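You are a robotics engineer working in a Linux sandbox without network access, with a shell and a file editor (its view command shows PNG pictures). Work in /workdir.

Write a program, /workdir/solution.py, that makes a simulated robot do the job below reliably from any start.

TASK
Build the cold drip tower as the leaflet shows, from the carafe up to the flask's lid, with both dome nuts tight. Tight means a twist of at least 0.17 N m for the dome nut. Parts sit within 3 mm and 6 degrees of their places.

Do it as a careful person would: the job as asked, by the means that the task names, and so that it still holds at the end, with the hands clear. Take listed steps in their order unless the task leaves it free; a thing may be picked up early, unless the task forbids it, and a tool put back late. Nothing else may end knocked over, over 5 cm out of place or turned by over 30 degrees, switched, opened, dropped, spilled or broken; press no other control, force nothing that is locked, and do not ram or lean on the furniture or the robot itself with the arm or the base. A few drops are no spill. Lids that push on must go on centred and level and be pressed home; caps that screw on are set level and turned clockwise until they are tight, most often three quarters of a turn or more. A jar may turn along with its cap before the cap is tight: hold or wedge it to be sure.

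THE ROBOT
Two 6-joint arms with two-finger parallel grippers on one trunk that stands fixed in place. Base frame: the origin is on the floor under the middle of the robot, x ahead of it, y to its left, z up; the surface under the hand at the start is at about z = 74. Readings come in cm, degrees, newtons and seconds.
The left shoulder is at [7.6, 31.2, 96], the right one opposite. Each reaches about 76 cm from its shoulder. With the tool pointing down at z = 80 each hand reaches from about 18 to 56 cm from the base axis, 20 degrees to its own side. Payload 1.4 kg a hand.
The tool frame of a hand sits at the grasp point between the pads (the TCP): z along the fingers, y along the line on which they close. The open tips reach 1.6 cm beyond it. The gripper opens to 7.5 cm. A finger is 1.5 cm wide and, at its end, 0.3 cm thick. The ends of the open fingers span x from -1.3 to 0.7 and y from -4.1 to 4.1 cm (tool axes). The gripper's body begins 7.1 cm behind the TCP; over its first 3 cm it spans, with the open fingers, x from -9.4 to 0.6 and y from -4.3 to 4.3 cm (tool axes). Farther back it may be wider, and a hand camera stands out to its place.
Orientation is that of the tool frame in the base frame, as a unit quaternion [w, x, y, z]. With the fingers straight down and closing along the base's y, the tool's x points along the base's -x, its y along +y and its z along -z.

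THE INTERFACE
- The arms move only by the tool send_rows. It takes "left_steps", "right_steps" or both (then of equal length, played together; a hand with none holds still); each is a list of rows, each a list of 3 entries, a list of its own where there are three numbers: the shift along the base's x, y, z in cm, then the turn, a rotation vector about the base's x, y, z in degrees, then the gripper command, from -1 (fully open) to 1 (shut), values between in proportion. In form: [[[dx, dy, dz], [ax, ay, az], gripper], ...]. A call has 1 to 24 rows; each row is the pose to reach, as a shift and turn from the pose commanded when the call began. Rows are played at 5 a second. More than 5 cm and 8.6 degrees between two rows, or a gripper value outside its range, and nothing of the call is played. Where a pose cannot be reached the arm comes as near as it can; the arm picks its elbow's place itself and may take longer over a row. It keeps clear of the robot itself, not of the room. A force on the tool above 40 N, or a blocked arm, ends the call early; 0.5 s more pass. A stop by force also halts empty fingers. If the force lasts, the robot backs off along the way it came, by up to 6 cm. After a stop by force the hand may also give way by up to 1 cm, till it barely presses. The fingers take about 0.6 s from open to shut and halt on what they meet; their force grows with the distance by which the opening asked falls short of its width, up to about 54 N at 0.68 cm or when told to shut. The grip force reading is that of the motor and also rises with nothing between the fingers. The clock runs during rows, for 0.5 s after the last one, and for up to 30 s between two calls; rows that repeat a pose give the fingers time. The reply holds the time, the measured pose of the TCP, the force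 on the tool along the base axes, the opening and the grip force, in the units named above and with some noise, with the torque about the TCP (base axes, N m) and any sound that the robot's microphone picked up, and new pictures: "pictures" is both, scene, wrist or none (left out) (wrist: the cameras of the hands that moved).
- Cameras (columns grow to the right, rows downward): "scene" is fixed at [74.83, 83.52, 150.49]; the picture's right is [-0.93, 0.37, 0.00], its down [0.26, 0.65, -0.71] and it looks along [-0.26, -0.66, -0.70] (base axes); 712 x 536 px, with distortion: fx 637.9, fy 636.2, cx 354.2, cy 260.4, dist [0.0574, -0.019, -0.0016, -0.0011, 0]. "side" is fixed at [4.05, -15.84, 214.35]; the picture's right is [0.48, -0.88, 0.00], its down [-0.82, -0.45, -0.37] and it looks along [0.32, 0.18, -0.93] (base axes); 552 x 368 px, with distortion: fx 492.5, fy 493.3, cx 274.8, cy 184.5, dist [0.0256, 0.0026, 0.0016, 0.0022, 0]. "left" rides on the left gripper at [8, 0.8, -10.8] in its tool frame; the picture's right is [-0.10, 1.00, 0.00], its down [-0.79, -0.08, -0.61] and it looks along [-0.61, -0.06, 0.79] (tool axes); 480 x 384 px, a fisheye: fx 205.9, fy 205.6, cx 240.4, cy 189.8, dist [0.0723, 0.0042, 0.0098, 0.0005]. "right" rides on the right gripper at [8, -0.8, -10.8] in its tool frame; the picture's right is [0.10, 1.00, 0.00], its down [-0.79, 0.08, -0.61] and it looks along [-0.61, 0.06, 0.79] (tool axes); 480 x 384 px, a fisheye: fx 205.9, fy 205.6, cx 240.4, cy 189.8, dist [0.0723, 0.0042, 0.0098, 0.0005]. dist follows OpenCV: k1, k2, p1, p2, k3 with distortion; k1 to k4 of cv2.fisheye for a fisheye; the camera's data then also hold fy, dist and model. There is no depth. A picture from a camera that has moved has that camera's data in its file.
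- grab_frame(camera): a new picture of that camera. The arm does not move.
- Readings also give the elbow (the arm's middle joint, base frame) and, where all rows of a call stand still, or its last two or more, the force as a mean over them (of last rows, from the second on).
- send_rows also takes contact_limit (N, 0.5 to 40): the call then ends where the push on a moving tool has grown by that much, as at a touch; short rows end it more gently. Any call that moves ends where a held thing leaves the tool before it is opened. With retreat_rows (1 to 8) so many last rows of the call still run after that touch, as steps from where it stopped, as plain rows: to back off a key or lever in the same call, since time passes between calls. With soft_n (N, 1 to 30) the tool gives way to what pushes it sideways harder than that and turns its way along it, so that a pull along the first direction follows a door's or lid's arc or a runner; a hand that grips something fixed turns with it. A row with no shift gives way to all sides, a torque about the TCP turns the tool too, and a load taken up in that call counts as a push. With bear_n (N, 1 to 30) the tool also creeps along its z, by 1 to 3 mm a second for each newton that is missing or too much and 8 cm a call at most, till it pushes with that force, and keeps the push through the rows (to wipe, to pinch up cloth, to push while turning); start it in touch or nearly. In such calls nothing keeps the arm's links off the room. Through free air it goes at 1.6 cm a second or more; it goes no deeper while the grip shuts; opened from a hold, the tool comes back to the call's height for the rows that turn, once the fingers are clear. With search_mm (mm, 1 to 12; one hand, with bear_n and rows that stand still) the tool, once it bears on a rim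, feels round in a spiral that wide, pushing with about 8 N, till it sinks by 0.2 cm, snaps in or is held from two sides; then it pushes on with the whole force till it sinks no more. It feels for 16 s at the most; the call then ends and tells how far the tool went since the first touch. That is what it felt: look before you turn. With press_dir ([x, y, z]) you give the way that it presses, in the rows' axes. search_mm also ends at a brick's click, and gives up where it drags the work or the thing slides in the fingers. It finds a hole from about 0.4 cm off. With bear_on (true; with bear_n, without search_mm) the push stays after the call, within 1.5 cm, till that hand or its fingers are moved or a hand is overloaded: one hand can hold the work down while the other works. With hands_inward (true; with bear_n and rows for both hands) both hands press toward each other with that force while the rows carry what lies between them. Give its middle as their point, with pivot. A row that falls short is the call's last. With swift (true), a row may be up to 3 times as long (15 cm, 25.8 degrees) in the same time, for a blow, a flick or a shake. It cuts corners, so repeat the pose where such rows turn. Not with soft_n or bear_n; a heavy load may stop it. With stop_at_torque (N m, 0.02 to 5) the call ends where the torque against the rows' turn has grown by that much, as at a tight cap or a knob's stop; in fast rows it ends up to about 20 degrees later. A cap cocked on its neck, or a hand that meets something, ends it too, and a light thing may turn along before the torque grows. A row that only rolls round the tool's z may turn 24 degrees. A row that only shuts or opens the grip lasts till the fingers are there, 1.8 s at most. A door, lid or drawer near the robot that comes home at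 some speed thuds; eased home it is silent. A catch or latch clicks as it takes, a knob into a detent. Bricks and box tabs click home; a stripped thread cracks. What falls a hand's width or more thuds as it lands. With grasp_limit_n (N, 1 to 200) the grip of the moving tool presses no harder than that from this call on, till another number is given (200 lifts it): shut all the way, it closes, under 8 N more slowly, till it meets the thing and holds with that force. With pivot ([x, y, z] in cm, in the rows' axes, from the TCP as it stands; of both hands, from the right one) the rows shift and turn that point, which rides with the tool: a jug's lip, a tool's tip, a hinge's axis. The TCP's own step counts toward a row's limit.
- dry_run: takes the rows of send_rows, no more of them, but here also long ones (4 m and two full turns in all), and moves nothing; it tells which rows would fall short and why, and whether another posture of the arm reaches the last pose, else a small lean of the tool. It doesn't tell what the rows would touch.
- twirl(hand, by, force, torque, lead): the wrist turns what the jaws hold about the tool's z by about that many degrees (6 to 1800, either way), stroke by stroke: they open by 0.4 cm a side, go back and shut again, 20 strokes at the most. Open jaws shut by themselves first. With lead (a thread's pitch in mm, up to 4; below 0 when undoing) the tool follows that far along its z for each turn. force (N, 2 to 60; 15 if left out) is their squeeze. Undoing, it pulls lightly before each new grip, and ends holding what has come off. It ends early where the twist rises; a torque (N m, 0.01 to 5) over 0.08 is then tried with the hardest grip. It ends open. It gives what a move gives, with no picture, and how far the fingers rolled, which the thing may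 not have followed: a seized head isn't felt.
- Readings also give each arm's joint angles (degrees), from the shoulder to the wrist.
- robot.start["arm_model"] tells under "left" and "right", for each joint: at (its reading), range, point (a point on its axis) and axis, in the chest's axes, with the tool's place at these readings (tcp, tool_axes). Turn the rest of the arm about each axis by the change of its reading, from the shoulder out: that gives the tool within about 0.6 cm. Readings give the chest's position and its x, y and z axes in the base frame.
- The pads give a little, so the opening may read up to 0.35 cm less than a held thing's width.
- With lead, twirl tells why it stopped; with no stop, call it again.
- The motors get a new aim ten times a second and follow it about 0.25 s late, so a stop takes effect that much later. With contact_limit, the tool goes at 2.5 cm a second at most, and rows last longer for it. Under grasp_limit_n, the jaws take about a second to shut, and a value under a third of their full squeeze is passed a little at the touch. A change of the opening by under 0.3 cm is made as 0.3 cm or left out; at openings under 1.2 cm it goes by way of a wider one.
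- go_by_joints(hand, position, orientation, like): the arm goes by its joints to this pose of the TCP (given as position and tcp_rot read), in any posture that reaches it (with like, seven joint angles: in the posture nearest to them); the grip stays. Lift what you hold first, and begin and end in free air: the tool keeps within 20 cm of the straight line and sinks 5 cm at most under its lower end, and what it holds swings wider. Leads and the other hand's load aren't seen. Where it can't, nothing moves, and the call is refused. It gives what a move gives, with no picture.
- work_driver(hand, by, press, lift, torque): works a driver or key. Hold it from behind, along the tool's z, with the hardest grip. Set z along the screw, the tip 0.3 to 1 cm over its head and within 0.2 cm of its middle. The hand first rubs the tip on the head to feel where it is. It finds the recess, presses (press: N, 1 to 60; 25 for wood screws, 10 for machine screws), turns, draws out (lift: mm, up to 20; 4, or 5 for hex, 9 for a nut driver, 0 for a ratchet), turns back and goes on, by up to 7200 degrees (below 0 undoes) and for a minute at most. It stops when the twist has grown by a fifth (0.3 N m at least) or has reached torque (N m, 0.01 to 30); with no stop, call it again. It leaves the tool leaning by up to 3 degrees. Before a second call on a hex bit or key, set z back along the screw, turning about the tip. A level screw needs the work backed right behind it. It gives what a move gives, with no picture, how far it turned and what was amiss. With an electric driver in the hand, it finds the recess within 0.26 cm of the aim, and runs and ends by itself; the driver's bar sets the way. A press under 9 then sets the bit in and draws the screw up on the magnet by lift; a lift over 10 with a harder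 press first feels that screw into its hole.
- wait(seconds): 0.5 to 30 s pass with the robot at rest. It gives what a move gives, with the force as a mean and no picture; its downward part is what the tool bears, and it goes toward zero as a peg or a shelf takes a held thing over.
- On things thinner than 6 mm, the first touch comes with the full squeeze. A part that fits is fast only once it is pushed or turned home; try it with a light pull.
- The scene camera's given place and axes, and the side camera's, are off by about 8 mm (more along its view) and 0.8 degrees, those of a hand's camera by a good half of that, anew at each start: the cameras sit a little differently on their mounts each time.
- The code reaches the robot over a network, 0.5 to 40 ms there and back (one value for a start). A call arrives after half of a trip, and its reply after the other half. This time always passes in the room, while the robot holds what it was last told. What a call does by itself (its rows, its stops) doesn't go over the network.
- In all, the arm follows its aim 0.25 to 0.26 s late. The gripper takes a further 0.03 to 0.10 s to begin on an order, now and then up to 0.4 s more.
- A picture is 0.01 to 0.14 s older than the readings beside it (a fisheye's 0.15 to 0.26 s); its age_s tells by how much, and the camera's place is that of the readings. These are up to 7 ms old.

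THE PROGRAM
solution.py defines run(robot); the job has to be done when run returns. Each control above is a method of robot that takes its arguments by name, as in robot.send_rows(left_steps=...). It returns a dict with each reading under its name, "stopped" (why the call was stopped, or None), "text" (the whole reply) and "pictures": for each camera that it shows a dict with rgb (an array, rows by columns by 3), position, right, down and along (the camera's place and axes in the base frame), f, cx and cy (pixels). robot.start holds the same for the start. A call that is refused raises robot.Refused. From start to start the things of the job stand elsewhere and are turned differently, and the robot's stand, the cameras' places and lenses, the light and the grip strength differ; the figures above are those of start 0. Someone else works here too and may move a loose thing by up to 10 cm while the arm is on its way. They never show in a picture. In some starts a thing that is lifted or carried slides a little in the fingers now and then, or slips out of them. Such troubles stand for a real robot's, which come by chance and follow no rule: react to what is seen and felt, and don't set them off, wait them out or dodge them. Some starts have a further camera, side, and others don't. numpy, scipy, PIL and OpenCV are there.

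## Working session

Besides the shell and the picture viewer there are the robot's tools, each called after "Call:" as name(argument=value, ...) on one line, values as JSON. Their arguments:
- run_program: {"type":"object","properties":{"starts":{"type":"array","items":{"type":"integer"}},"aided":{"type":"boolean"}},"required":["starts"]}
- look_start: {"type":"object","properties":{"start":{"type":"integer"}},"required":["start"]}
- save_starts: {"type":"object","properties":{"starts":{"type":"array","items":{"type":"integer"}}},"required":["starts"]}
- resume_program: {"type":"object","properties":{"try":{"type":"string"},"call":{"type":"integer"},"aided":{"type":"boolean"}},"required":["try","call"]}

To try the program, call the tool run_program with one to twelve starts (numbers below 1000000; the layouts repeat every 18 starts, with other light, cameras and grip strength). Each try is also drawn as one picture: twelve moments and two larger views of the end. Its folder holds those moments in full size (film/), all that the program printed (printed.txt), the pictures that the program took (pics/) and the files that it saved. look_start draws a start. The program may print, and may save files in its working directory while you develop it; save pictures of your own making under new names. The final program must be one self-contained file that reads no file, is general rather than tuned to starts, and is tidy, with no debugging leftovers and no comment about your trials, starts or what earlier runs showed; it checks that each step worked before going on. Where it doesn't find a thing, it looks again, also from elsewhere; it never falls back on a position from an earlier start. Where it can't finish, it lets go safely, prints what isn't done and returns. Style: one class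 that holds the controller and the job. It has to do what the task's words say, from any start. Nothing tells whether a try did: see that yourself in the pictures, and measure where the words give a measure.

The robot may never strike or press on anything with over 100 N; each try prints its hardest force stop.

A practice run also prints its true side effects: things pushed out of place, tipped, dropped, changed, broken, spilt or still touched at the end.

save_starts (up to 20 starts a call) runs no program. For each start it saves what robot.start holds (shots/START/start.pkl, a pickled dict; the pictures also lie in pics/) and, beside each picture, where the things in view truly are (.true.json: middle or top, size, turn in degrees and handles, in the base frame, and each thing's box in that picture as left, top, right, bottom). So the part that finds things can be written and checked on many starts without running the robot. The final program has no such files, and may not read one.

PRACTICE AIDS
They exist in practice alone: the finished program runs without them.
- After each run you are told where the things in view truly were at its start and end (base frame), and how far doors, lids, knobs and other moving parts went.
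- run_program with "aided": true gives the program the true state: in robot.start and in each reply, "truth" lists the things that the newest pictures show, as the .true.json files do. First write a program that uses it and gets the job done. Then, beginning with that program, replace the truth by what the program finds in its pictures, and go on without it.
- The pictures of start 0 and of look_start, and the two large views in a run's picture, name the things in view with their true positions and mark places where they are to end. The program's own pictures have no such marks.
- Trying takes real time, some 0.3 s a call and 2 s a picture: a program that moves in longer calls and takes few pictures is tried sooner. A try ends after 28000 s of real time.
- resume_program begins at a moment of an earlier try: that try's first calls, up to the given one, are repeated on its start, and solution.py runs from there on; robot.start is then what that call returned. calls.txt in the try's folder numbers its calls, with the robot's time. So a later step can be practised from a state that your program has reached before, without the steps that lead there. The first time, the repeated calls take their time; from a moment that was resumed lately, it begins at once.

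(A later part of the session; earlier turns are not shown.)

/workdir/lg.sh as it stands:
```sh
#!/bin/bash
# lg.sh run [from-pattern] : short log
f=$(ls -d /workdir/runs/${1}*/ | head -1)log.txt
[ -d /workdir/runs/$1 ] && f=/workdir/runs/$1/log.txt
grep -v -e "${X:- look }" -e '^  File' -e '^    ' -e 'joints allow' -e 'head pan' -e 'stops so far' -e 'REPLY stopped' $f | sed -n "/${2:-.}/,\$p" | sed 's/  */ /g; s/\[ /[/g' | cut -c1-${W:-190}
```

```bash
cd /workdir; cat dev/job.py | sed -n 901,1272p
```

```text
            if comfort < 0:
                break
            self.watch(side, [T, raised(T, 3), leaning_on(side, T, -force * UP)], point, seal.shape.radius)
            self.travel(side, raised(T, 1.5), gap)
            self.inspect(side, seal, step.support)
            self.settle(side, raised(T, 0.5), 0.12, 0.3)
            lead = self.lag(side)
            self.press(side, raised(T, -before / 2), force, lead)
            self.approach(side, raised(T, 2.0), lead)
            seal.T = twisted(seal.T, self.misfit(seal, place_of(step)) / 2)
            self.loosen(seal, spread_of(0.1, 0.1 + before / 2, 5))
            self.inspect(side, seal, step.support)
            force = min(force + (2 if before - self.height(seal, step) > 0.5 else 5), HARDEST_PRESS)
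        raise RuntimeError('the seal does not go home')

    def swing_round(self, side, nut, step, tilt, azimuth, push, **options):
        """Swings the hand round a nut to this azimuth, bearing down with this force, once the fingers have opened or shut."""
        for _ in range(2):
            begin = azimuth_of(self.tool(side)), 180 - lean_of(self.tool(side))
            goals = swing_poses(side, raised(place_of(step), self.height(nut, step)), begin, (azimuth, tilt))
            rows = [reachable(side, twisted(self.aim(side, raised(T, SAG)), give(side, T, -push * UP)), self.spare) for T in goals]
            cut = self.play({side: [self.command[side]] + rows + rows[-1:]}, swift=True, **options)
            if push and self.gap(side) < nut.how.width - 0.7:
                raise RuntimeError('the fingers have slid off the nut')
            if not cut or 'force' in cut or 'blocked' in cut:
                break
        if cut:
            raise RuntimeError(cut)

    def centre_on(self, side, nut, step, stroke):
        """Sets the open fingers round a nut for a stroke; after a large correction it looks once more."""
        for _ in range(3):
            if self.look(side, step.support, nut).seen[1] is False:
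                nut.doubted = True
                raise RuntimeError('the nut has come off its rod')
            goal = turning_pose(raised(place_of(step), self.height(nut, step)), stroke.first, stroke.tilt)
            miss = norm(goal[:3, 3] - self.tool(side)[:3, 3])
            self.settle(side, goal, 0.2, 0.2)
            if miss < 0.6:
                return

    def screw(self, side, nut, step):
        """Turns a nut down stroke by stroke, until it takes more than the twist that is asked for. Ends with the fingers off it."""
        scene, place = self.obstacles(None, nut), place_of(step)
        stroke = widest_stroke(side, place, scene)
        self.make_way(side, [turning_pose(place, a, stroke.tilt) for a in np.linspace(stroke.first, stroke.last, 7)])
        begin, tilt = azimuth_of(self.tool(side)), 180 - lean_of(self.tool(side))
        end, twists, idle = min([begin] + free_swing(side, place, tilt, np.arange(begin, stroke.last, -5), scene)), [], []
        self.hand_over(nut, None)
        try:
            for _ in range(5400 // max(stroke.span, 60)):
                begin, low = azimuth_of(self.tool(side)), self.height(nut, step) < 0.25
                self.fingers[side] = 1.0
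                for azimuth in np.linspace(begin, end, 2 + int(low * abs(begin - end) / 38))[1:]:
                    self.swing_round(side, nut, step, tilt, azimuth, 1.5, grasp_limit_n=200 if low else nut.how.squeeze)
                    (twists if low else idle).append(self.reply[side + '_torque'][2])
                    if np.median(([0] * 3 + twists)[-3:]) - np.median(idle or [0.05]) > NUT_TORQUE + 0.05:
                        return
                self.fingers[side], tilt, end = 1 - 2 * nut.how.opened / OPEN, stroke.tilt, stroke.last
                self.swing_round(side, nut, step, tilt, stroke.first, 0)
                self.loosen(nut, spread_of(0.03, 0.06, 0.5))
                self.centre_on(side, nut, step, stroke)
            raise RuntimeError('the nut does not get tight')
        finally:
            self.fingers[side] = 1 - 2 * nut.how.released / OPEN
            self.swing_round(side, nut, step, tilt, np.clip(azimuth_of(self.tool(side)), *np.percentile([stroke.first, end], [30, 70])), 0)

    def open_fingers(self, side, gap):
        for _ in range(3):
            if abs(self.gap(side) - gap) > 0.4:
                self.set_fingers(side, gap)

    def let_go(self, side, thing):
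        self.hand_over(thing, None)
        self.open_fingers(side, thing.how.released)
        self.glide(side, leaving(thing, thing.how, self.tool(side)), 2.0)

    def check_seat(self, side, thing, step):
        """Looks at a thing that has been let go, to see that it is over its place."""
        thing.T = twisted(thing.T, self.misfit(thing, raised(place_of(step), step.short * (thing.name == 'seal'))) / 2)
        window = spread_for(thing, 0.12, 0.15 + abs(self.height(thing, step)) / 2, 1.5, 1)
        self.loosen(thing, window)
        seen = [self.sight(self.look(camera, step.support, without=thing), thing, window) for camera in (side, OTHER[side])]
        miss = self.misfit(thing, place_of(step))
        thing.doubted = True not in seen and not within(thing, step.support)
        if thing.doubted or norm(miss[:2]) > 0.4 or norm(miss[3:]) > (12 if thing.name == 'seal' else 5):
            raise RuntimeError(f'the {thing.name} does not sit in its place')

    def in_seat(self, step):
        """The part that stands in the seat of this step, if one does."""
        for thing in self.things:
            miss = self.misfit(thing, place_of(step))
            unfinished = step.short + 0.4 if thing.name in ('nut', 'seal') else step.leeway
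            if thing.name == step.name and not thing.holder and norm(miss[:2]) < 0.4 and -unfinished <= miss[2] < 0.6:
                return thing if norm(miss[3:]) < (15 if thing.name == 'seal' else 5) else None
        return None

    def add_part(self, step):
        """Does one step of the leaflet, or what is left of it."""
        thing = self.in_seat(step)
        if thing is None:
            thing = self.fetch(step)
            side = thing.holder
            self.seat(side, thing, step)
        else:
            side = min(sides_for(step, self.obstacles(None, thing)), key=lambda side: norm(self.tool(side)[:3, 3] - thing.T[:3, 3]))
        if thing.name == 'nut':
            if not thing.holder:
                self.reach_nut(side, thing, step)
            self.screw(side, thing, step)
        if thing.holder or thing.name == 'nut':
            self.let_go(side, thing)
            self.check_seat(side, thing, step)
        if thing.name == 'seal':
            self.press_home(side, thing, step)
        if self.height(thing, step) > step.leeway:
            thing.doubted = True
            raise RuntimeError(f'the {thing.name} is not down in its place')
        self.tower.append(thing)

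    def reach_nut(self, side, nut, step):
        """Brings the open fingers round a nut that sits on its rod."""
        stroke = widest_stroke(side, place_of(step), self.obstacles(None, nut))
        T = turning_pose(nut.T, stroke.first, stroke.tilt)
        nut.how = HANDLING['nut']
        self.make_way(side, [T, raised(T, 4)])
        self.travel(side, raised(T, 3.5), nut.how.opened)
        self.centre_on(side, nut, step, stroke)

    # ------------------------------------------------------------ setting things right

    def find_again(self, thing):
        """Looks for a thing that may have moved or turned over: where it was, then round there, then all over the table."""
        spot = middle_of(thing)
        window = spread_for(thing, 0.8, 0.8, 10, 5) if spot[2] > TABLE + 6 or thing.name == 'shelf' else spread_for(thing, 0.6, 0.3, 6)
        self.loosen(thing, window)
        view = self.survey_from(nearer_side(spot), spot, 0, CLOSE_UP, thing)
        seen = view and self.sight(view, thing, window) and thing.share > SURE_SHARE
        self.forget(thing)
        if seen and thing.name in TUMBLES and spot[2] < TABLE + 6:
            options = self.candidates(view, thing.name, middle_of(thing), 2.5, True)
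            seen = not options or options[0].quality < FIND_QUALITY or options[0].thing.T[:3, 2] @ thing.T[:3, 2] > 0.85
        if seen:
            self.things.append(thing)
            thing.doubted = False
        else:
            self.refuted.append(thing)
            self.search(spot, view)

    def fit_tower(self, view, T, window):
        """Lays the outline of the tower's frame on a picture, beginning with the base at T."""
        others = [thing for thing in self.blockers(None) if not among(thing, self.tower)]

        def outline_at(T):
            built = tower_at(T, len(self.tower))
            return joined([carried(inverse(T) @ thing.T, seen_outline(view, thing, others + [t for t in built if t is not thing], 4.5))
                           for thing in built if thing.name in ('base', 'shelf', 'spacer')])

        return fit(view, T, window + self.camera_doubt(view, T[:3, 3]), outline_at)

    def find_tower(self):
        """Finds the base anew, with all that is built on it."""
        base = self.tower[0]
        for swerve, side in itertools.product((0, 30, -30), SIDES):
            view = self.survey_from(side, base.T[:3, 3], swerve, varied(OVERVIEW, height=32))
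            if view is None:
                continue
            known, self.things = self.things, [thing for thing in self.things if not among(thing, self.tower)]
            starts, self.things = [option.thing.T for option in self.candidates(view, 'base', base.T[:3, 3], 15, False)[:3]], known
            starts = [twisted(base.T, self.misfit(base, T)) for T in starts]
            starts += [shifted(base.T, [x, y, 0]) for x, y in itertools.product((0, -3, 3), repeat=2)] * (len(self.tower) > 1)
            fits = [self.fit_tower(view, T, spread_of(1.2, 0.1, 0.3, 9)) for T in starts]
            best = max(filter(None, fits), key=lambda fit: fit.share * fit.tint, default=None)
            best = best and self.fit_tower(view, best.T, spread_of(0.3, 0.1, 0.3, 2))
            if best and best.share > SURE_SHARE:
                site = pose(yaw(heading(best.T[:3, 0])), [*best.T[:2, 3], TABLE])
                for thing, part in zip(self.tower, tower_at(site, len(self.tower))):
                    thing.T, thing.doubted = part.T, False
                    self.loosen(thing, spread_for(thing, 0.1, 0.1, 1, 1) * (thing is not base))
                self.loosen_tower(0.5, 1.5)
                self.sight(view, base)
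                return
        raise RuntimeError('cannot find the base')

    def lose(self, side, thing):
        """Frees a thing that has slid or fallen out of the fingers, and expects it right below them."""
        self.hand_over(thing, None)
        self.set_fingers(side, thing.how.opened)
        step = next_step(self.tower)
        floor = place_of(step)[2, 3] if norm(self.misfit(thing, place_of(step))[:2]) < 1.5 else self.floor_under(thing.name, thing.T[:3, 3])
        thing.T[2, 3], thing.doubted = min(floor, thing.T[2, 3]), True

    def recover(self):
        """Lets go of what is not properly held, and finds again what has left its known place."""
        for side in SIDES:
            thing = self.held(side)
            if thing and not self.holding(side):
                self.lose(side, thing)
            elif thing and thing.doubted:
                self.loosen(thing, SLIP)
                thing.doubted = not self.look(side, thing).seen[0]
        if self.tower[0].doubted:
            self.find_tower()
        self.search(self.tower[0].T[:3, 3])
        for _ in range(10):
            doubted = [thing for thing in self.things if thing.doubted and not thing.holder and not among(thing, self.tower)]
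            if doubted:
                self.find_again(doubted[0])

    def persist(self, task, *arguments):
        """Does a task; after each trouble it takes stock and goes at it again."""
        for _ in range(7):
            try:
                self.recover()
                return task(*arguments)
            except (RuntimeError, self.robot.Refused) as trouble:
                print('Setback:', trouble)
                last = trouble
        raise RuntimeError(last)

    # ------------------------------------------------------------ bringing the base within reach

    def move_base(self):
        """Slides the base by its rods to where the hands can reach all of the tower. False if it is best left where it stands."""
        base = self.tower[0]
        choice = choose_site(base, [thing for thing in self.things if thing is not base], self.trays, self.scene)
        if choice is None:
            return False
        site, holds = choice
        self.make_way('left', [backed(rod_pose('left', base.T, holds['left']), distance) for distance in (0, 5)])
        for side in SIDES:
            self.travel(side, backed(rod_pose(side, base.T, holds[side]), 4), ROD_OPENING)
        for distance, side in itertools.product((1.0, 0.0), SIDES):
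            if self.look(side, base).seen[0] is False:
                base.doubted = True
                raise RuntimeError('the base is not where it was')
            self.settle(side, backed(rod_pose(side, base.T, holds[side]), distance), 0.2, 0.5)
        try:
            self.set_both_fingers(0, grasp_limit_n=200)
            if not all(0.3 < self.gap(side) < 1.9 for side in SIDES):
                raise RuntimeError('the fingers missed the rods')
            self.slide(base, site, holds)
        finally:
            base.doubted = True
            self.set_both_fingers(ROD_OPENING)
            self.drive({side: eased_steps([T, raised(backed(T, 4), 1)], 2.0) for side, T in self.command.items()})
        return True

    def set_both_fingers(self, gap, **options):
        self.fingers = dict.fromkeys(SIDES, 1 - 2 * gap / OPEN)
        self.drive({side: [self.command[side]] * 3 for side in SIDES}, **options)

    def slide(self, base, site, holds):
        """Takes much of the base's weight with both hands, slides it to the site, and lets it down without strain."""
        leads = {side: self.lag(side) for side in SIDES}

        def move(stages):
            cut = self.play({side: [twisted(lifting(side, self.aim(side, rod_pose(side, T, holds[side])), share * self.lift), leads[side])
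                                    for T, share in stages + stages[-1:]] for side in SIDES})
            rods = [np.array([T[:3, 3] * [1, 1, 0] for T in poses])
                    for poses in zip(*((rod_pose(side, base.T, holds[side]), self.tool(side)) for side in SIDES))]
            (middle, span), (new_middle, new_span) = ((pair.mean(0), pair[0] - pair[1]) for pair in rods)
            base.T = shifted(about(middle, swing(span, new_span)) @ base.T, new_middle - middle)
            if cut:
                self.lift *= 0.85
                raise RuntimeError(cut)

        move([(base.T, share) for share in (0.25, 0.5, 0.75, 1)])
        move([(T, 1) for T in steps_between(base.T, site, 0.6, 2.5)])
        move([(T, 1) for T in steps_between(site, twisted(site, np.clip(twist_between(base.T, site), -SLIDE_LEAD, SLIDE_LEAD)), 0.5, 2)])
        move([(base.T, share) for share in (1, 0.7, 0.4, 0)])

    # ------------------------------------------------------------ the whole job

    def calibrate(self, view):
        self.cast[view.side] = table_chroma(view)
        view.tone[..., 1:] -= self.cast[view.side]
        self.mount[view.side] = fit_mount(view, self.mount[view.side], self.gap(view.side))
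        view.eye = self.tool(view.side) @ self.mount[view.side]

    def survey(self):
        """Finds the base and the trays from above the rods, then the parts on each tray."""
        self.drive({side: eased_steps([T, pose(tool_axes(0, 25), [*T[:2, 3], 106])], 4.0) for side, T in self.command.items()})
        for count, (x, y, azimuth, tilt) in enumerate(LOOKOUTS):
            goals = {side: pose(tool_axes(azimuth * sign, tilt), [x, 5 + y * sign, 106]) for side, sign in OUTWARD.items()}
            self.drive({side: eased_steps([self.command[side], T], 4.0) + [T] for side, T in goals.items()})
            for side in SIDES:
                view = self.view(side)
                if count == 0:
                    self.calibrate(view)
                for thing in self.things:
                    self.sight(view, thing)
                if self.missing(['base']):
                    self.find(view, ['base'], np.array([50, 6]), 26)
                if not any(tray.T[1, 3] * OUTWARD[side] > 0 for tray in self.trays):
                    self.find(view, ['tray'], np.array([48, 5 + 30 * OUTWARD[side]]), 24, TRAY_QUALITY)
            if self.things and len(self.trays) == 2:
                break
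        else:
            raise RuntimeError('cannot find the base and the two trays')
        self.tower = self.things[:1]
        self.trays.sort(key=lambda tray: -tray.T[1, 3])
        self.arrange([])
        for swerve, (k, side) in itertools.product((0, 25), enumerate(SIDES)):
            view = self.survey_from(side, self.trays[k].T[:3, 3], swerve * OUTWARD[side])
            if view and not swerve:
                self.find_tray(view, k)
            if view:
                self.take_stock(view, self.trays[k].T[:3, 3] + [3, 0, 0], 22, LAID_OUT[side])
                self.sight(view, self.trays[k])
        self.search(self.trays[1].T[:3, 3] + [12, 0, 0])
        self.holders = [(thing.name, thing.T) for thing in self.things if thing.name in HOLDERS and not fallen(thing)]
        self.arrange(self.things)

    def find_tray(self, view, k):
        """Finds a tray anew from above. The shelves hide the right one's far rim, so the spacers on its pegs tell its pose best."""
        centre = self.trays[k].T[:3, 3]
        options = self.candidates(view, 'spacer', centre, 22, False) if k else []
        spacers = [option.thing for option in options if option.quality > FIND_QUALITY]
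        self.loosen(self.trays[k], spread_of(1, 0, 0, 2))
        if not self.arrange(spacers):
            self.find(view, ['tray'], centre, 13, TRAY_QUALITY)
            if len(self.trays) > 2:
                self.trays[k] = self.trays.pop()
            self.arrange([])

    def arrange(self, things):
        """Works out where the leaflet, the wall and the ridges are. True if two spacers among these things show the right tray's pose."""
        feet = [thing.T[:3, 3] * [1, 1, 0] for thing in things if thing.name == 'spacer']
        pairs = [(a, b) for a, b in itertools.permutations(feet, 2) if abs(norm(b - a) - PEG_SPAN) < 0.8 and abs(heading(b - a) - 90) < 15]
        for a, b in pairs[:1]:
            self.trays[1].T = pose(yaw(heading(b - a)), (a + b) / 2 + TABLE * UP) @ pose(None, [0, PEG_ROW, 0])
        self.room, self.ridges = room_round(self.trays[1]), ridges_of(self.trays, self.holders)
        return bool(pairs)

    def review(self):
        """Looks the finished tower over with each hand, and tells what is amiss."""
        middle = middle_of(self.tower[2])
        seen = [self.look(side, *self.tower).seen for side in SIDES if self.survey_from(side, middle, -25 * OUTWARD[side], SIDE_VIEW)]
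        faults = [f'the {thing.name} has left its place' for thing, *results in zip(self.tower, *seen)
                  if False in results and True not in results]
        return faults + ['a part was heard to break'] * ('crash' in self.sounds)

    def free_hand(self, side):
        thing = self.held(side)
        if thing and not self.holding(side):
            self.lose(side, thing)
        elif thing:
            self.draw_out(thing, next_step(self.tower))
            self.put_down(thing)

    def withdraw(self):
        """Stands down whatever is still held, and takes both hands well away from the tower."""
        for task, side in itertools.product((self.free_hand, lambda side: self.rest(side, self.obstacles(side))), SIDES):
            try:
                task(side)
            except (RuntimeError, self.robot.Refused) as trouble:
                print(f'Withdrawing the {side} hand:', trouble)

    def build(self):
        try:
            self.survey()
            for _ in range(3 * (len(self.tower) == 1)):
                if not self.persist(self.move_base):
                    break
            while len(self.tower) <= len(LEAFLET):
                self.persist(self.add_part, next_step(self.tower))
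            faults = self.review()
            print('All steps are done, but ' + ' and '.join(faults) + '.' if faults else 'The tower is built.')
        except (RuntimeError, self.robot.Refused) as trouble:
            print(f'Stopped: {trouble}. Not done:', ', '.join(name for name, *_ in LEAFLET[max(len(self.tower) - 1, 0):]))
        self.withdraw()
```

```bash
cd /workdir; ./lg.sh 063_start210 | grep -n -i -e nut -e Setback -e swing -e stroke | head -120 | cut -c1-200
```

```text
10:[8 15s] f4 find r ['spacer', 'spacer', 'valve', 'nut', 'nut'] spac:0.98/1.0/58 spac:0.93/0.9/54 valv:0.84/1.0/56 nut:1.00/0.9/41 nut:0.95/0.9/40 spacer err[0.1 -0.32 0.04] lean 0.4/0 | space
160:[430 573s] pick nut left az -64 tilt 36 worst 2.3 [28.69 -16.47 74.4 ]
162:[443 595s] seat nut
167:[460 619s] stroke az -82 tq [-0.05, 0.06, 0.04] F [-2.4, 0.3, -2.8] gap 2.33 grip 16.3 h 0.73 (102.3, 123.0)
168:[465 629s] stroke az -94 tq [-0.01, -0.01, 0.06] F [-0.3, 0.9, 0.2] gap 2.29 grip 16.1 h 0.68 (102.3, 74.0)
169:[469 639s] stroke az -94 tq [0.01, 0.09, 0.07] F [1.2, -0.9, 0.8] gap 2.29 grip 16.7 h 0.63 (102.3, -48.0)
170:[473 648s] stroke az -94 tq [-0.03, -0.08, 0.12] F [-7.7, 2.7, -0.3] gap 2.29 grip 16.9 h 0.58 (102.2, -169.0)
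171:[478 658s] stroke az -94 tq [-0.02, 0.01, 0.05] F [-3.3, 1.2, -0.1] gap 2.29 grip 17.6 h 0.54 (102.2, 71.0)
172:[482 667s] stroke az -94 tq [0.01, -0.09, 0.03] F [-3.2, 0.5, 0.2] gap 2.29 grip 17.2 h 0.50 (102.2, -49.0)
173:[486 677s] stroke az -94 tq [-0.04, 0.02, 0.05] F [-3.2, 1.3, -0.4] gap 2.29 grip 17.9 h 0.44 (102.1, -169.0)
174:[491 687s] stroke az -94 tq [-0.06, 0.03, 0.06] F [-2.4, 1.0, 0.9] gap 2.29 grip 17.8 h 0.39 (102.1, 70.0)
175:[496 697s] stroke az -94 tq [-0.05, -0.03, 0.04] F [-3.1, 1.1, 0.5] gap 2.29 grip 16.6 h 0.36 (102.0, -49.0)
176:[500 707s] stroke az -94 tq [-0.01, 0.02, 0.05] F [-2.2, 0.9, 0.2] gap 2.29 grip 16.9 h 0.32 (102.0, -169.0)
177:[505 717s] stroke az -94 tq [-0.07, -0.07, 0.07] F [-1.6, 0.1, 0.1] gap 2.29 grip 17.1 h 0.27 (102.0, 71.0)
178:[509 723s] stroke az -4 tq [-0.25, -0.06, 0.1] F [-0.6, -0.4, 1.2] gap 2.23 grip 60.4 h 0.22 (101.9, -49.0)
179:[510 725s] stroke az -34 tq [-0.03, 0.01, 0.07] F [-0.7, 1.2, -0.6] gap 2.23 grip 60.4 h 0.22 (101.9, -49.0)
180:[511 726s] stroke az -63 tq [-0.02, 0.28, 0.04] F [-0.3, 0.0, 0.0] gap 2.23 grip 60.0 h 0.22 (101.9, -49.0)
181:[512 728s] stroke az -94 tq [0.01, -0.03, 0.06] F [-3.3, 0.6, -0.3] gap 2.23 grip 60.2 h 0.22 (101.9, -49.0)
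182:[516 734s] stroke az -4 tq [-0.14, 0.08, 0.09] F [2.2, -3.1, 2.0] gap 2.23 grip 59.9 h 0.18 (101.9, -169.0)
183:[517 735s] stroke az -34 tq [-0.04, 0.07, 0.08] F [1.2, -0.8, 2.3] gap 2.23 grip 60.1 h 0.18 (101.9, -169.0)
184:[518 737s] stroke az -64 tq [-0.15, -0.07, 0.04] F [-1.0, 0.5, 0.8] gap 2.23 grip 60.5 h 0.18 (101.9, -169.0)
185:[519 738s] stroke az -94 tq [-0.03, 0.24, 0.08] F [-1.4, 0.9, -0.8] gap 2.23 grip 60.3 h 0.18 (101.9, -169.0)
186:[523 745s] stroke az -4 tq [-0.04, 0.16, 0.1] F [3.6, -3.5, 4.4] gap 2.23 grip 60.1 h 0.14 (101.8, 71.0)
187:[524 746s] stroke az -34 tq [0.1, 0.13, 0.06] F [3.0, -0.7, 3.3] gap 2.23 grip 60.1 h 0.14 (101.8, 71.0)
188:[525 748s] stroke az -64 tq [-0.01, 0.19, 0.04] F [-0.1, -0.5, 0.0] gap 2.23 grip 60.0 h 0.14 (101.8, 71.0)
189:[526 749s] stroke az -94 tq [0.06, -0.11, 0.05] F [-7.1, 1.7, 0.1] gap 2.23 grip 60.2 h 0.14 (101.8, 71.0)
190:[531 757s] stroke az -4 tq [-0.08, 0.15, 0.09] F [1.9, -1.8, 3.9] gap 2.23 grip 59.8 h 0.09 (101.8, -49.0)
191:[532 758s] stroke az -34 tq [-0.15, -0.01, 0.06] F [0.3, -0.2, -0.4] gap 2.23 grip 59.9 h 0.09 (101.8, -49.0)
192:[533 760s] stroke az -64 tq [-0.14, -0.2, 0.06] F [-5.6, 2.4, 0.4] gap 2.23 grip 59.6 h 0.09 (101.8, -49.0)
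193:[534 762s] stroke az -94 tq [-0.12, -0.08, 0.0] F [-3.2, 0.9, -0.5] gap 2.23 grip 59.8 h 0.09 (101.8, -49.0)
194:[538 768s] stroke az -4 tq [-0.22, -0.1, 0.03] F [1.9, -1.4, 3.4] gap 2.23 grip 59.7 h 0.04 (101.7, -169.0)
195:[539 769s] stroke az -34 tq [-0.21, -0.09, 0.05] F [0.5, -0.9, 1.7] gap 2.23 grip 59.9 h 0.04 (101.7, -169.0)
196:[540 771s] stroke az -64 tq [0.01, 0.21, 0.03] F [-0.4, -0.4, -0.1] gap 2.23 grip 60.5 h 0.04 (101.7, -169.0)
197:[541 772s] stroke az -94 tq [-0.1, 0.06, 0.04] F [-3.0, 0.2, -0.4] gap 2.23 grip 60.3 h 0.04 (101.7, -169.0)
198:[545 779s] stroke az -4 tq [0.06, 0.16, 0.04] F [2.6, -2.1, 2.3] gap 2.26 grip 59.7 h -0.00 (101.7, 71.0)
199:[546 780s] stroke az -34 tq [-0.08, -0.11, 0.07] F [0.4, -0.6, 2.3] gap 2.26 grip 59.6 h -0.00 (101.7, 71.0)
200:[547 782s] stroke az -64 tq [-0.01, 0.37, 0.05] F [-0.9, -1.0, 0.2] gap 2.26 grip 60.4 h -0.00 (101.7, 71.0)
201:[548 783s] stroke az -94 tq [0.15, 0.12, 0.03] F [-1.7, -0.8, 0.3] gap 2.26 grip 60.8 h -0.00 (101.7, 71.0)
202:[552 790s] stroke az -3 tq [-0.33, -0.24, 0.08] F [0.4, -0.2, 2.6] gap 2.23 grip 60.5 h -0.04 (101.7, -49.0)
203:[553 791s] stroke az -34 tq [-0.06, 0.0, 0.04] F [-2.4, 0.9, -0.2] gap 2.23 grip 60.0 h -0.04 (101.7, -49.0)
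204:[554 793s] stroke az -64 tq [0.03, 0.27, -0.01] F [3.4, -1.7, 0.9] gap 2.23 grip 60.3 h -0.04 (101.7, -49.0)
205:[555 794s] stroke az -94 tq [-0.04, 0.25, 0.04] F [4.3, -1.6, 3.3] gap 2.23 grip 59.3 h -0.04 (101.7, -49.0)
206:[559 800s] stroke az -4 tq [0.03, 0.19, 0.08] F [2.3, -1.4, 2.0] gap 2.23 grip 59.9 h -0.08 (101.6, -169.0)
207:[560 802s] stroke az -34 tq [-0.02, -0.04, 0.0] F [1.4, -1.0, 2.1] gap 2.23 grip 60.0 h -0.08 (101.6, -169.0)
208:[561 803s] stroke az -62 tq [-0.03, 0.17, 0.32] F [-0.2, -0.5, -0.4] gap 2.23 grip 60.2 h -0.08 (101.6, -169.0)
209:[562 805s] stroke az -94 tq [-0.02, 0.13, 0.01] F [-2.7, 0.1, -0.2] gap 2.26 grip 59.8 h -0.08 (101.6, -169.0)
210:[567 812s] stroke az -4 tq [-0.07, 0.01, 0.16] F [1.6, -2.1, 2.4] gap 2.26 grip 59.7 h -0.11 (101.6, 96.0)
211:[568 814s] stroke az -33 tq [-0.19, 0.07, 0.16] F [0.3, 0.3, 3.9] gap 2.26 grip 60.2 h -0.11 (101.6, 96.0)
212:[569 815s] stroke az -64 tq [-0.08, -0.08, 0.11] F [-7.1, 2.2, 1.0] gap 2.26 grip 60.2 h -0.11 (101.6, 96.0)
213:[570 817s] stroke az -94 tq [0.01, 0.1, 0.08] F [-4.1, 2.3, -0.1] gap 2.26 grip 60.4 h -0.11 (101.6, 96.0)
214:[575 824s] stroke az -3 tq [-0.28, -0.02, 0.08] F [0.6, -0.8, 1.7] gap 2.26 grip 60.2 h -0.11 (101.6, 96.0)
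215:[576 826s] stroke az -33 tq [-0.15, -0.01, 0.17] F [0.5, -0.4, 3.5] gap 2.26 grip 59.7 h -0.11 (101.6, 96.0)
216:[577 827s] stroke az -63 tq [-0.09, 0.16, 0.11] F [-1.4, 0.5, 0.1] gap 2.26 grip 60.3 h -0.11 (101.6, 96.0)
217:[578 829s] stroke az -94 tq [0.04, 0.2, 0.06] F [0.3, -0.5, 0.5] gap 2.26 grip 59.6 h -0.11 (101.6, 96.0)
218:[582 835s] stroke az -3 tq [-0.27, -0.01, 0.09] F [1.1, -1.3, 3.1] gap 2.26 grip 59.7 h -0.12 (101.6, 96.0)
219:[583 836s] stroke az -33 tq [-0.19, 0.04, 0.12] F [-0.3, -0.8, 3.4] gap 2.26 grip 59.8 h -0.12 (101.6, 96.0)
220:[584 838s] stroke az -63 tq [-0.12, 0.12, 0.1] F [-0.6, 0.1, 0.0] gap 2.26 grip 60.3 h -0.12 (101.6, 96.0)
221:[585 839s] stroke az -94 tq [0.01, 0.17, 0.04] F [-3.7, 0.1, -0.6] gap 2.26 grip 59.9 h -0.12 (101.6, 96.0)
222:[589 846s] stroke az -3 tq [-0.31, -0.12, 0.02] F [-2.0, 2.3, -0.1] gap 2.26 grip 60.2 h -0.11 (101.6, 96.0)
223:[590 847s] stroke az -33 tq [-0.06, 0.15, 0.11] F [1.8, -1.2, 1.9] gap 2.26 grip 60.4 h -0.11 (101.6, 96.0)
224:[591 849s] stroke az -63 tq [-0.11, 0.11, 0.1] F [-1.9, 1.1, -0.4] gap 2.26 grip 59.7 h -0.11 (101.6, 96.0)
225:[592 850s] stroke az -93 tq [0.02, 0.22, 0.04] F [-2.2, 0.4, 0.0] gap 2.26 grip 59.7 h -0.11 (101.6, 96.0)
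226:[598 858s] stroke az -3 tq [-0.19, -0.01, 0.07] F [1.0, -1.5, 2.9] gap 2.26 grip 60.2 h -0.12 (101.6, 96.0)
227:[599 860s] stroke az -33 tq [-0.07, -0.05, 0.15] F [0.6, -0.7, 1.6] gap 2.26 grip 60.2 h -0.12 (101.6, 96.0)
228:[600 861s] stroke az -63 tq [-0.08, 0.15, 0.09] F [-1.9, 0.3, -0.4] gap 2.26 grip 60.3 h -0.12 (101.6, 96.0)
229:[601 863s] stroke az -93 tq [0.03, 0.26, 0.04] F [2.3, -1.3, 2.1] gap 2.26 grip 59.8 h -0.12 (101.6, 96.0)
230:[605 869s] stroke az -3 tq [-0.23, -0.11, 0.09] F [0.4, -0.7, 3.1] gap 2.26 grip 60.3 h -0.11 (101.6, 96.0)
231:[606 871s] stroke az -33 tq [-0.18, -0.02, 0.07] F [-2.1, 2.0, 0.5] gap 2.26 grip 59.4 h -0.11 (101.6, 96.0)
232:[607 872s] stroke az -63 tq [-0.1, 0.14, 0.09] F [-2.3, 0.5, 0.2] gap 2.26 grip 59.7 h -0.11 (101.6, 96.0)
233:[608 874s] stroke az -94 tq [0.06, 0.21, 0.02] F [-1.9, 0.3, 0.8] gap 2.26 grip 59.4 h -0.11 (101.6, 96.0)
234:[612 880s] stroke az -3 tq [-0.34, -0.12, 0.1] F [-0.3, -0.7, 3.1] gap 2.26 grip 60.4 h -0.12 (101.6, 96.0)
235:[613 881s] stroke az -33 tq [-0.16, -0.03, 0.12] F [0.1, -0.6, 1.8] gap 2.26 grip 60.2 h -0.12 (101.6, 96.0)
236:[614 883s] stroke az -63 tq [-0.04, -0.06, 0.1] F [-6.2, 2.5, -0.1] gap 2.26 grip 60.0 h -0.12 (101.6, 96.0)
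237:[615 885s] stroke az -93 tq [0.02, 0.07, 0.1] F [-5.5, 1.0, -0.3] gap 2.26 grip 59.9 h -0.12 (101.6, 96.0)
238:[621 893s] stroke az -3 tq [-0.07, -0.02, 0.1] F [1.6, -2.1, 3.5] gap 2.26 grip 59.8 h -0.12 (101.6, 95.0)
239:[622 894s] stroke az -33 tq [-0.13, 0.16, 0.19] F [2.5, -1.9, 3.3] gap 2.26 grip 59.2 h -0.12 (101.6, 95.0)
240:[623 896s] stroke az -63 tq [-0.14, 0.1, 0.07] F [-1.5, 0.8, -0.2] gap 2.26 grip 60.1 h -0.12 (101.6, 95.0)
241:[624 897s] stroke az -94 tq [-0.01, -0.05, 0.12] F [-7.6, 2.6, -0.1] gap 2.26 grip 60.4 h -0.12 (101.6, 95.0)
242:[628 904s] stroke az -3 tq [-0.18, -0.08, 0.1] F [1.1, -2.4, 2.7] gap 2.26 grip 59.6 h -0.11 (101.6, 95.0)
243:[629 905s] stroke az -33 tq [-0.12, 0.02, 0.16] F [1.0, -0.8, 2.9] gap 2.26 grip 60.5 h -0.11 (101.6, 95.0)
244:[630 907s] stroke az -63 tq [-0.07, 0.2, 0.1] F [-1.6, 0.3, -0.3] gap 2.26 grip 59.5 h -0.11 (101.6, 95.0)
245:[631 908s] stroke az -93 tq [0.01, 0.04, 0.11] F [-4.1, 1.7, -0.2] gap 2.26 grip 60.4 h -0.11 (101.6, 95.0)
246:[636 915s] stroke az -3 tq [-0.12, -0.04, 0.09] F [1.6, -1.2, 1.4] gap 2.26 grip 59.6 h -0.11 (101.6, 95.0)
247:[637 917s] stroke az -33 tq [-0.1, 0.1, 0.13] F [1.7, -1.3, 0.9] gap 2.26 grip 59.9 h -0.11 (101.6, 95.0)
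248:[638 918s] stroke az -63 tq [-0.1, 0.16, 0.09] F [-1.4, 0.2, -0.3] gap 2.26 grip 60.0 h -0.11 (101.6, 95.0)
249:[639 920s] stroke az -94 tq [0.04, 0.24, 0.07] F [-1.9, 0.1, 0.1] gap 2.26 grip 59.3 h -0.11 (101.6, 95.0)
250:[643 926s] stroke az -3 tq [0.06, 0.08, 0.09] F [3.8, -5.0, 3.1] gap 2.26 grip 60.0 h -0.11 (101.6, 95.0)
251:[644 928s] stroke az -33 tq [-0.14, -0.02, 0.13] F [-0.3, -0.8, 1.0] gap 2.26 grip 60.1 h -0.11 (101.6, 95.0)
252:[645 929s] stroke az -63 tq [-0.06, 0.18, 0.15] F [-0.5, 0.8, -0.7] gap 2.26 grip 59.4 h -0.11 (101.6, 95.0)
253:[646 931s] stroke az -94 tq [0.01, 0.16, 0.07] F [-2.0, 1.3, -0.3] gap 2.26 grip 60.4 h -0.11 (101.6, 95.0)
254:[650 937s] stroke az -4 tq [-0.08, 0.05, 0.11] F [3.5, -3.9, 4.3] gap 2.26 grip 60.2 h -0.12 (101.6, 95.0)
255:[651 938s] stroke az -33 tq [-0.16, 0.05, 0.11] F [1.3, -0.9, 3.2] gap 2.26 grip 59.9 h -0.12 (101.6, 95.0)
256:[652 940s] stroke az -63 tq [-0.04, 0.05, 0.17] F [-0.6, 0.0, 0.7] gap 2.26 grip 60.0 h -0.12 (101.6, 95.0)
257:[653 942s] stroke az -93 tq [0.02, 0.05, 0.16] F [-3.7, 2.7, 0.4] gap 2.26 grip 59.9 h -0.12 (101.6, 95.0)
258:[657 948s] stroke az -3 tq [-0.28, -0.07, 0.16] F [-3.6, 2.2, 1.7] gap 2.26 grip 59.7 h -0.11 (101.6, 95.0)
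259:[658 949s] stroke az -33 tq [-0.08, 0.01, 0.15] F [-0.2, -0.6, 1.3] gap 2.26 grip 60.1 h -0.11 (101.6, 95.0)
260:[659 951s] stroke az -63 tq [-0.08, -0.05, 0.17] F [-4.5, 1.9, -0.1] gap 2.26 grip 60.0 h -0.11 (101.6, 95.0)
261:[660 952s] stroke az -94 tq [-0.01, -0.02, 0.15] F [-4.0, 0.3, -0.5] gap 2.26 grip 59.9 h -0.11 (101.6, 95.0)
262:[664 958s] stroke az -3 tq [-0.25, -0.05, 0.09] F [0.3, -0.9, 1.5] gap 2.26 grip 60.4 h -0.11 (101.6, 95.0)
263:[665 960s] stroke az -33 tq [-0.12, 0.11, 0.14] F [1.3, -1.3, 2.3] gap 2.26 grip 60.8 h -0.11 (101.6, 95.0)
264:[666 962s] stroke az -63 tq [-0.1, 0.11, 0.15] F [-1.0, 0.1, 0.3] gap 2.26 grip 59.8 h -0.11 (101.6, 95.0)
265:[667 963s] stroke az -94 tq [0.07, 0.25, 0.06] F [5.2, -2.0, 3.4] gap 2.26 grip 60.0 h -0.11 (101.6, 95.0)
266:[671 970s] stroke az -3 tq [-0.18, -0.09, 0.15] F [0.2, -0.1, 1.8] gap 2.26 grip 61.3 h -0.10 (101.6, 95.0)
267:[672 971s] stroke az -33 tq [-0.15, 0.0, 0.16] F [-0.1, -0.8, 0.6] gap 2.26 grip 60.2 h -0.10 (101.6, 95.0)
268:[673 973s] stroke az -63 tq [0.06, 0.01, 0.23] F [3.1, -1.9, 0.4] gap 2.26 grip 59.8 h -0.10 (101.6, 95.0)
269:[674 974s] stroke az -93 tq [0.06, 0.11, 0.08] F [1.7, -0.6, 1.6] gap 2.26 grip 59.9 h -0.10 (101.6, 95.0)
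270:[678 980s] stroke az -3 tq [-0.2, -0.08, 0.12] F [0.6, 0.2, 1.9] gap 2.26 grip 60.0 h -0.11 (101.6, 95.0)
271:[679 982s] stroke az -33 tq [-0.19, 0.1, 0.21] F [1.7, -1.2, 2.3] gap 2.26 grip 60.2 h -0.11 (101.6, 95.0)
272:[680 983s] stroke az -63 tq [-0.11, 0.1, 0.15] F [-2.5, 1.0, 0.2] gap 2.26 grip 59.9 h -0.11 (101.6, 95.0)
273:[681 985s] stroke az -93 tq [0.02, 0.17, 0.09] F [-2.9, 1.1, -0.5] gap 2.26 grip 59.4 h -0.11 (101.6, 95.0)
274:[685 991s] stroke az -3 tq [-0.05, -0.02, 0.08] F [0.7, -1.1, 3.5] gap 2.26 grip 60.5 h -0.11 (101.6, 95.0)
275:[686 992s] stroke az -33 tq [-0.1, 0.09, 0.18] F [1.5, -0.4, 1.9] gap 2.26 grip 60.2 h -0.11 (101.6, 95.0)
276:[687 994s] stroke az -63 tq [-0.1, 0.09, 0.17] F [-1.6, 0.8, -0.3] gap 2.26 grip 59.6 h -0.11 (101.6, 95.0)
277:[688 996s] stroke az -94 tq [0.01, 0.12, 0.06] F [-3.2, 1.0, 1.0] gap 2.26 grip 60.2 h -0.11 (101.6, 95.0)
278:[692 1002s] stroke az -3 tq [-0.2, -0.04, 0.18] F [-1.7, 0.5, 0.8] gap 2.26 grip 59.6 h -0.11 (101.6, 94.0)
279:[693 1003s] stroke az -33 tq [-0.13, 0.07, 0.17] F [1.7, -1.2, 3.1] gap 2.26 grip 60.0 h -0.11 (101.6, 94.0)
280:[694 1005s] stroke az -63 tq [-0.09, 0.12, 0.13] F [-2.1, -0.1, -0.7] gap 2.26 grip 59.9 h -0.11 (101.6, 94.0)
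281:[695 1006s] stroke az -93 tq [0.0, 0.17, 0.1] F [-4.5, 1.6, 0.5] gap 2.26 grip 60.0 h -0.11 (101.6, 94.0)
282:[699 1012s] stroke az -3 tq [-0.04, -0.01, 0.2] F [1.9, -2.1, 3.2] gap 2.26 grip 59.9 h -0.11 (101.6, 94.0)
283:[700 1014s] stroke az -33 tq [-0.08, 0.07, 0.16] F [0.5, -0.7, 1.6] gap 2.26 grip 59.5 h -0.11 (101.6, 94.0)
```

```bash
cd /workdir; cat dev/debug.py | head -220
```

```text
# dev wrapper: logs, saves frames and states; uses truth where a detector is missing
import sys,os,pickle,time,traceback,json
sys.path.insert(0,'/workdir/dev')
from job import *
import dv,world
np.set_printoptions(precision=2,suppress=True,linewidth=200)
class Counting:
    def __init__(s,robot,n=0): s.r=robot; s.n=n; s.start=robot.start; s.Refused=robot.Refused; s.last=None
    def __getattr__(s,k):
        def f(**kw):
            s.n+=1; s.last=getattr(s.r,k)(**kw); return s.last
        return f
KNOWN={'time','arm_model','stopped','text','pictures','truth','chest position','chest axes'}
class Dev(TowerBuilder):
    sounds=''; nframe=0; truth=None; lift=1.0; spare=1.0
    def say(s,*a): print(f'[{s.robot.n} {s.reply["time"]:.0f}s]',*a,file=open('log.txt','a'))
    def view(s,side):
        v=super().view(side); r=s.robot.last; s.truth=r.get('truth'); s.lastpic=r['pictures'][side]; s.lastview=v; return v
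    def dump(s,tag):
        v=s.lastview; pic=dict(s.lastpic)
        rec=dict(cam=v.side,tag=tag,pic=pic,truth=s.truth,read={k:x for k,x in s.reply.items() if k not in('pictures','text','truth')},eye=s.tool(v.side)@s.mount[v.side],mount=s.mount[v.side],cast=s.cast[v.side],
                 things=[(t.name,t.T.copy(),t.holder) for t in s.things+s.trays],tools={h:s.tool(h) for h in SIDES},call=s.robot.n)
        pickle.dump(rec,open(f'f{s.nframe:03d}.pkl','wb')); s.nframe+=1
    def true_of(s,t):
        c=[x for x in s.truth or [] if dv.NAMES.get(x['name'])==t.name]
        m=apply(t.T,[0,0,t.shape.height/2])
        return min(c,key=lambda x:norm(m-x['centre'])) if c else None
    def off(s,t):
        x=s.true_of(t)
        if x is None: return ''
        return f'err{apply(t.T,[0,0,t.shape.height/2])-x["centre"]} lean {lean_of(t.T):.1f}/{x["tilt"]}'
    def sight(s,view,thing,window=None,**k):
        G=TowerBuilder.sight.__globals__
        keep=G['fit_thing']; out=[]
        G['fit_thing']=lambda *a:(out.append(keep(*a)),out[-1])[1]
        try: r=super().sight(view,thing,window,**k)
        finally: G['fit_thing']=keep
        s.shares.append(f'{thing.name[:4]}{"*"*bool(thing.holder)}:'+('-' if not out or out[0] is None else f'{out[0].share:.2f}/{out[0].tint:.1f}/{out[0].count:.0f}')+{True:'',False:'!',None:'?'}[r])
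        return r
    shares=[]
    def look(s,side,*things,**k):
        s.shares=[]; r=super().look(side,*things,**k)
        s.say(f'  f{s.nframe} look',side[0],' '.join(s.shares),s.off(things[-1]) if things else ''); s.dump('look'); r.dumped=1; s.moved(); return r
    def moved(s):
        known=vars(s).setdefault('seen_at',[])
        for x in s.truth or []:
            n=dv.NAMES.get(x['name']); c=[t for t in s.things if t.name==n]
            if c and not any(t.holder for t in c) and min(norm(apply(t.T,[0,0,t.shape.height/2])-x['centre']) for t in c)>2 and (n,x['centre']) not in known:
                known.append((n,x['centre'])); s.say('TRUTH elsewhere',n,x['centre'],'tilt',x['tilt'],'yaw',x['yaw'])
    def check_seat(s,side,thing,step):
        s.step=step
        try: return super().check_seat(side,thing,step)
        finally: s.say('  check',s.shares[-1],s.off(thing)); s.dump('check'); s.report(side,thing,step.support)
    def inspect(s,side,thing,*support):
        try: super().inspect(side,thing,*support)
        finally: support and s.report(side,thing,*support)
    def report(s,side,thing,support):
        a,b=s.true_of(thing),s.true_of(support)
        s.say('   miss',s.misfit(thing,place_of(s.step)),'true',None if not(a and b) else (np.array(a['centre'])-[0,0,a['size'][2]/2]-np.array(b['centre'])+[0,0,b['size'][2]/2]-s.step.support.T[:3,:3]@s.step.offset),a and a['tilt'],'F',s.reply[side+'_contact_force'],'lag',twist_between(s.reading(side),s.command[side])[:3],'gap',s.gap(side))
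    def seat(s,side,thing,step): s.say('seat',thing.name); return super().seat(side,thing,step)
    def stand(s,thing,step): s.say('STAND',thing.name,step.support.T[:3,3],step.leans[1]); return super().stand(thing,step)
    def pick(s,plan):
        thing=plan.thing; T=thing.T@plan.grasp; s.say('pick',thing.name,plan.side,'az %.0f tilt %.0f worst %.1f'%(azimuth_of(T),180-lean_of(T),plan.worst),thing.T[:3,3]); super().pick(plan)
        s.say(' gap',s.gap(plan.side),'grip moved',twist_between(inverse(plan.grasp),thing.grip))
    def swing_round(s,side,nut,step,tilt,az,push,**o):
        super().swing_round(side,nut,step,tilt,az,push,**o)
        if not push: return
        r=s.reply; x=s.true_of(nut)
        s.say('     stroke az %.0f'%azimuth_of(s.tool(side)),'tq',r[side+'_torque'],'F',r[side+'_contact_force'],'gap',s.gap(side),'grip',r[side+'_gripper_force'],'h %.2f'%s.height(nut,step),x and (x['centre'][2],x['yaw']))
    def slide(s,base,site,holds):
        s.say('slide to',site[:3,3],'%.0f'%heading(site[:3,0]))
        try: super().slide(base,site,holds)
        finally: s.note_carry(holds)
    def noted(s,f,*a):
        try: return f(*a)
        except (RuntimeError,s.robot.Refused) as t: s.note(t); raise
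    def recover(s): s.noted(super().recover)
    def persist(s,task,*a): return super().persist(lambda *a:s.noted(task,*a),*a)
    def note_carry(s,holds):
        if s.aided: s.truth=s.robot.grab_frame(camera='scene').get('truth')
        x=s.true_of(s.tower[0]); s.say(' carry',s.tower[0].T[:3,3],'%.0f'%heading(s.tower[0].T[:3,0]),x and (x['centre'],x['yaw'],x['tilt'],x['foot_top_z'][0]),*[(twist_between(s.tool(h),rod_pose(h,s.tower[0].T,holds[h])),s.reply[h+'_contact_force']) for h in SIDES])
    def note(s,trouble):
        s.say('TROUBLE',repr(trouble),' < '.join(f'{f.name}:{f.lineno}' for f in traceback.extract_tb(trouble.__traceback__)[::-1]))
        s.ntrouble=getattr(s,'ntrouble',0)+1; s.save(f't{s.ntrouble}')
        s.patience-=1
        if s.patience<0: raise KeyError('out of patience')
    patience=12
    def press(s,side,T,force,lead): s.say('  press',force,'tilt %.0f'%(180-lean_of(T)),s.gap(side)); super().press(side,T,force,lead)
    def screw(s,*a):
        if s.skip_nuts: s.say('screw skipped'); a[2].offset[2]+=.65; return
        super().screw(*a); s.say('tight')
    skip_nuts=False
    def rake(s): s.say('RAKE'); r=super().rake(); s.say('raked',r); return r
    def put_down(s,t): s.say('PUT DOWN',t.name); super().put_down(t)
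    def relocate(s,view,L):
        a=s.tool(view.side); super().relocate(view,L); d=twist_between(a,s.tool(view.side))
        if d.any() and norm(d)>1e-6: s.say('  RELOCATE',view.side,d)
    def wiggle(s,*a): s.say('   wiggle',a[-2:]); super().wiggle(*a)
    def let_go(s,side,thing): s.say('let go'); super().let_go(side,thing)
    def find_again(s,thing): s.say('FIND AGAIN',thing.name,thing.T[:3,3]); super().find_again(thing)
    def lose(s,side,thing): s.say('LOST',thing.name,thing.T[:3,3],'gap',s.gap(side)); super().lose(side,thing)
    def find_tower(s): s.say('FIND TOWER'); super().find_tower(); s.say(s.off(s.tower[0]))
    def take(s,reply):
        super().take(reply)
        for k,v in reply.items():
            if k not in KNOWN and not k.startswith(('left_','right_','stops so','stopped in','head pan')) and 'joints allow' not in k: s.say('REPLY',k,v)
    def play(s,paths,**o):
        c=super().play(paths,**o)
        if c: s.say('CUT',c)
        return c
    def save(s,tag=None):
        st={k:v for k,v in vars(s).items() if k not in('robot','reply','lastview','lastpic')}; st['old_reply']={k:x for k,x in s.reply.items() if k not in('pictures','truth')}
        pickle.dump((s.robot.n,st),open(f'state_{tag or len(s.tower)-1}.pkl','wb')); s.say('== saved',tag or len(s.tower)-1)
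    def add_part(s,step): s.step=step; super().add_part(step); s.save()
    def move_base(s): r=super().move_base(); s.say('base moved',r,s.tower[0].T[:3,3]); s.save(); return r
    def survey(s):
        if not s.tower: super().survey(); s.save('survey')
    def pass_over(s,t,m):
        s.say('PASS',t.name,t.holder,m.place[:3,3],'lean %.0f'%lean_of(m.place)); g=inverse(m.grasp); super().pass_over(t,m); s.say(' passed gap',s.gap(t.holder),'grip moved',twist_between(g,t.grip))
    def find(s,view,names,*a,**k):
        n=len(s.P); s.shares=[]; super().find(view,names,*a,**k)
        s.say(f'  f{s.nframe} find',view.side[0],names,' '.join(s.shares),' | '.join(f'{t.name} '+(s.off(t) if t.name!='tray' else f'{t.T[:2,3]} {heading(t.T[:3,0]):.0f}') for t in s.things+s.trays if t.slot.start>=n))
        if getattr(view,'dumped',0)==0: s.dump('find'); view.dumped=1
def run(robot,resume=None,action=None):
    R=Counting(robot); b=Dev(R)
    if resume:
        R.n,st=pickle.load(open(resume,'rb')); vars(b).update(st)
        upgrade(b)
        for t in b.things+b.trays:
            t.shape=SHAPES[t.name]; t.doubted=getattr(t,'doubted',False); t.share=getattr(t,'share',0)
            if hasattr(t,'how'): t.how.depth=getattr(t.how,'depth',None); t.how=HANDLING[t.name] if t.how.tilts[:5]==HANDLING[t.name].tilts[:5] else SHELF_END if t.how.along<0 else t.how
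    t=time.time(); b.aided='truth' in robot.start
    try: (action or Dev.build)(b)
    except Exception as e: traceback.print_exc(file=open('log.txt','a')); print(repr(e),'at part',len(b.tower)); b.save('end')
    if b.aided:
        T=robot.grab_frame(camera='scene').get('truth'); json.dump(T,open('final.json','w'))
    print('parts',len(b.tower)-1,'wall',round(time.time()-t),'cpu',round(time.process_time()))
def offline(path):
    n,st=pickle.load(open(path,'rb')); b=Dev.__new__(Dev); vars(b).update(st); b.reply=st.get('old_reply'); b.robot=Record(n=n)
    for t in b.things+b.trays: t.shape=SHAPES[t.name]
    upgrade(b); return b
def upgrade(b):
    if not hasattr(b,'touched'): b.touched=set()
    for t in b.things:
        if not hasattr(t,'passes'): t.passes=0
    if not hasattr(b,'holders'):
        b.holders=[(n,T) for n,T in getattr(b,'vacated',[]) if n in HOLDERS]+[(t.name,t.T) for t in b.things if t.name in HOLDERS and not t.holder and t.T[2,3]<75]; b.refuted=[]; b.ridges=ridges_of(b.trays,b.holders)
```

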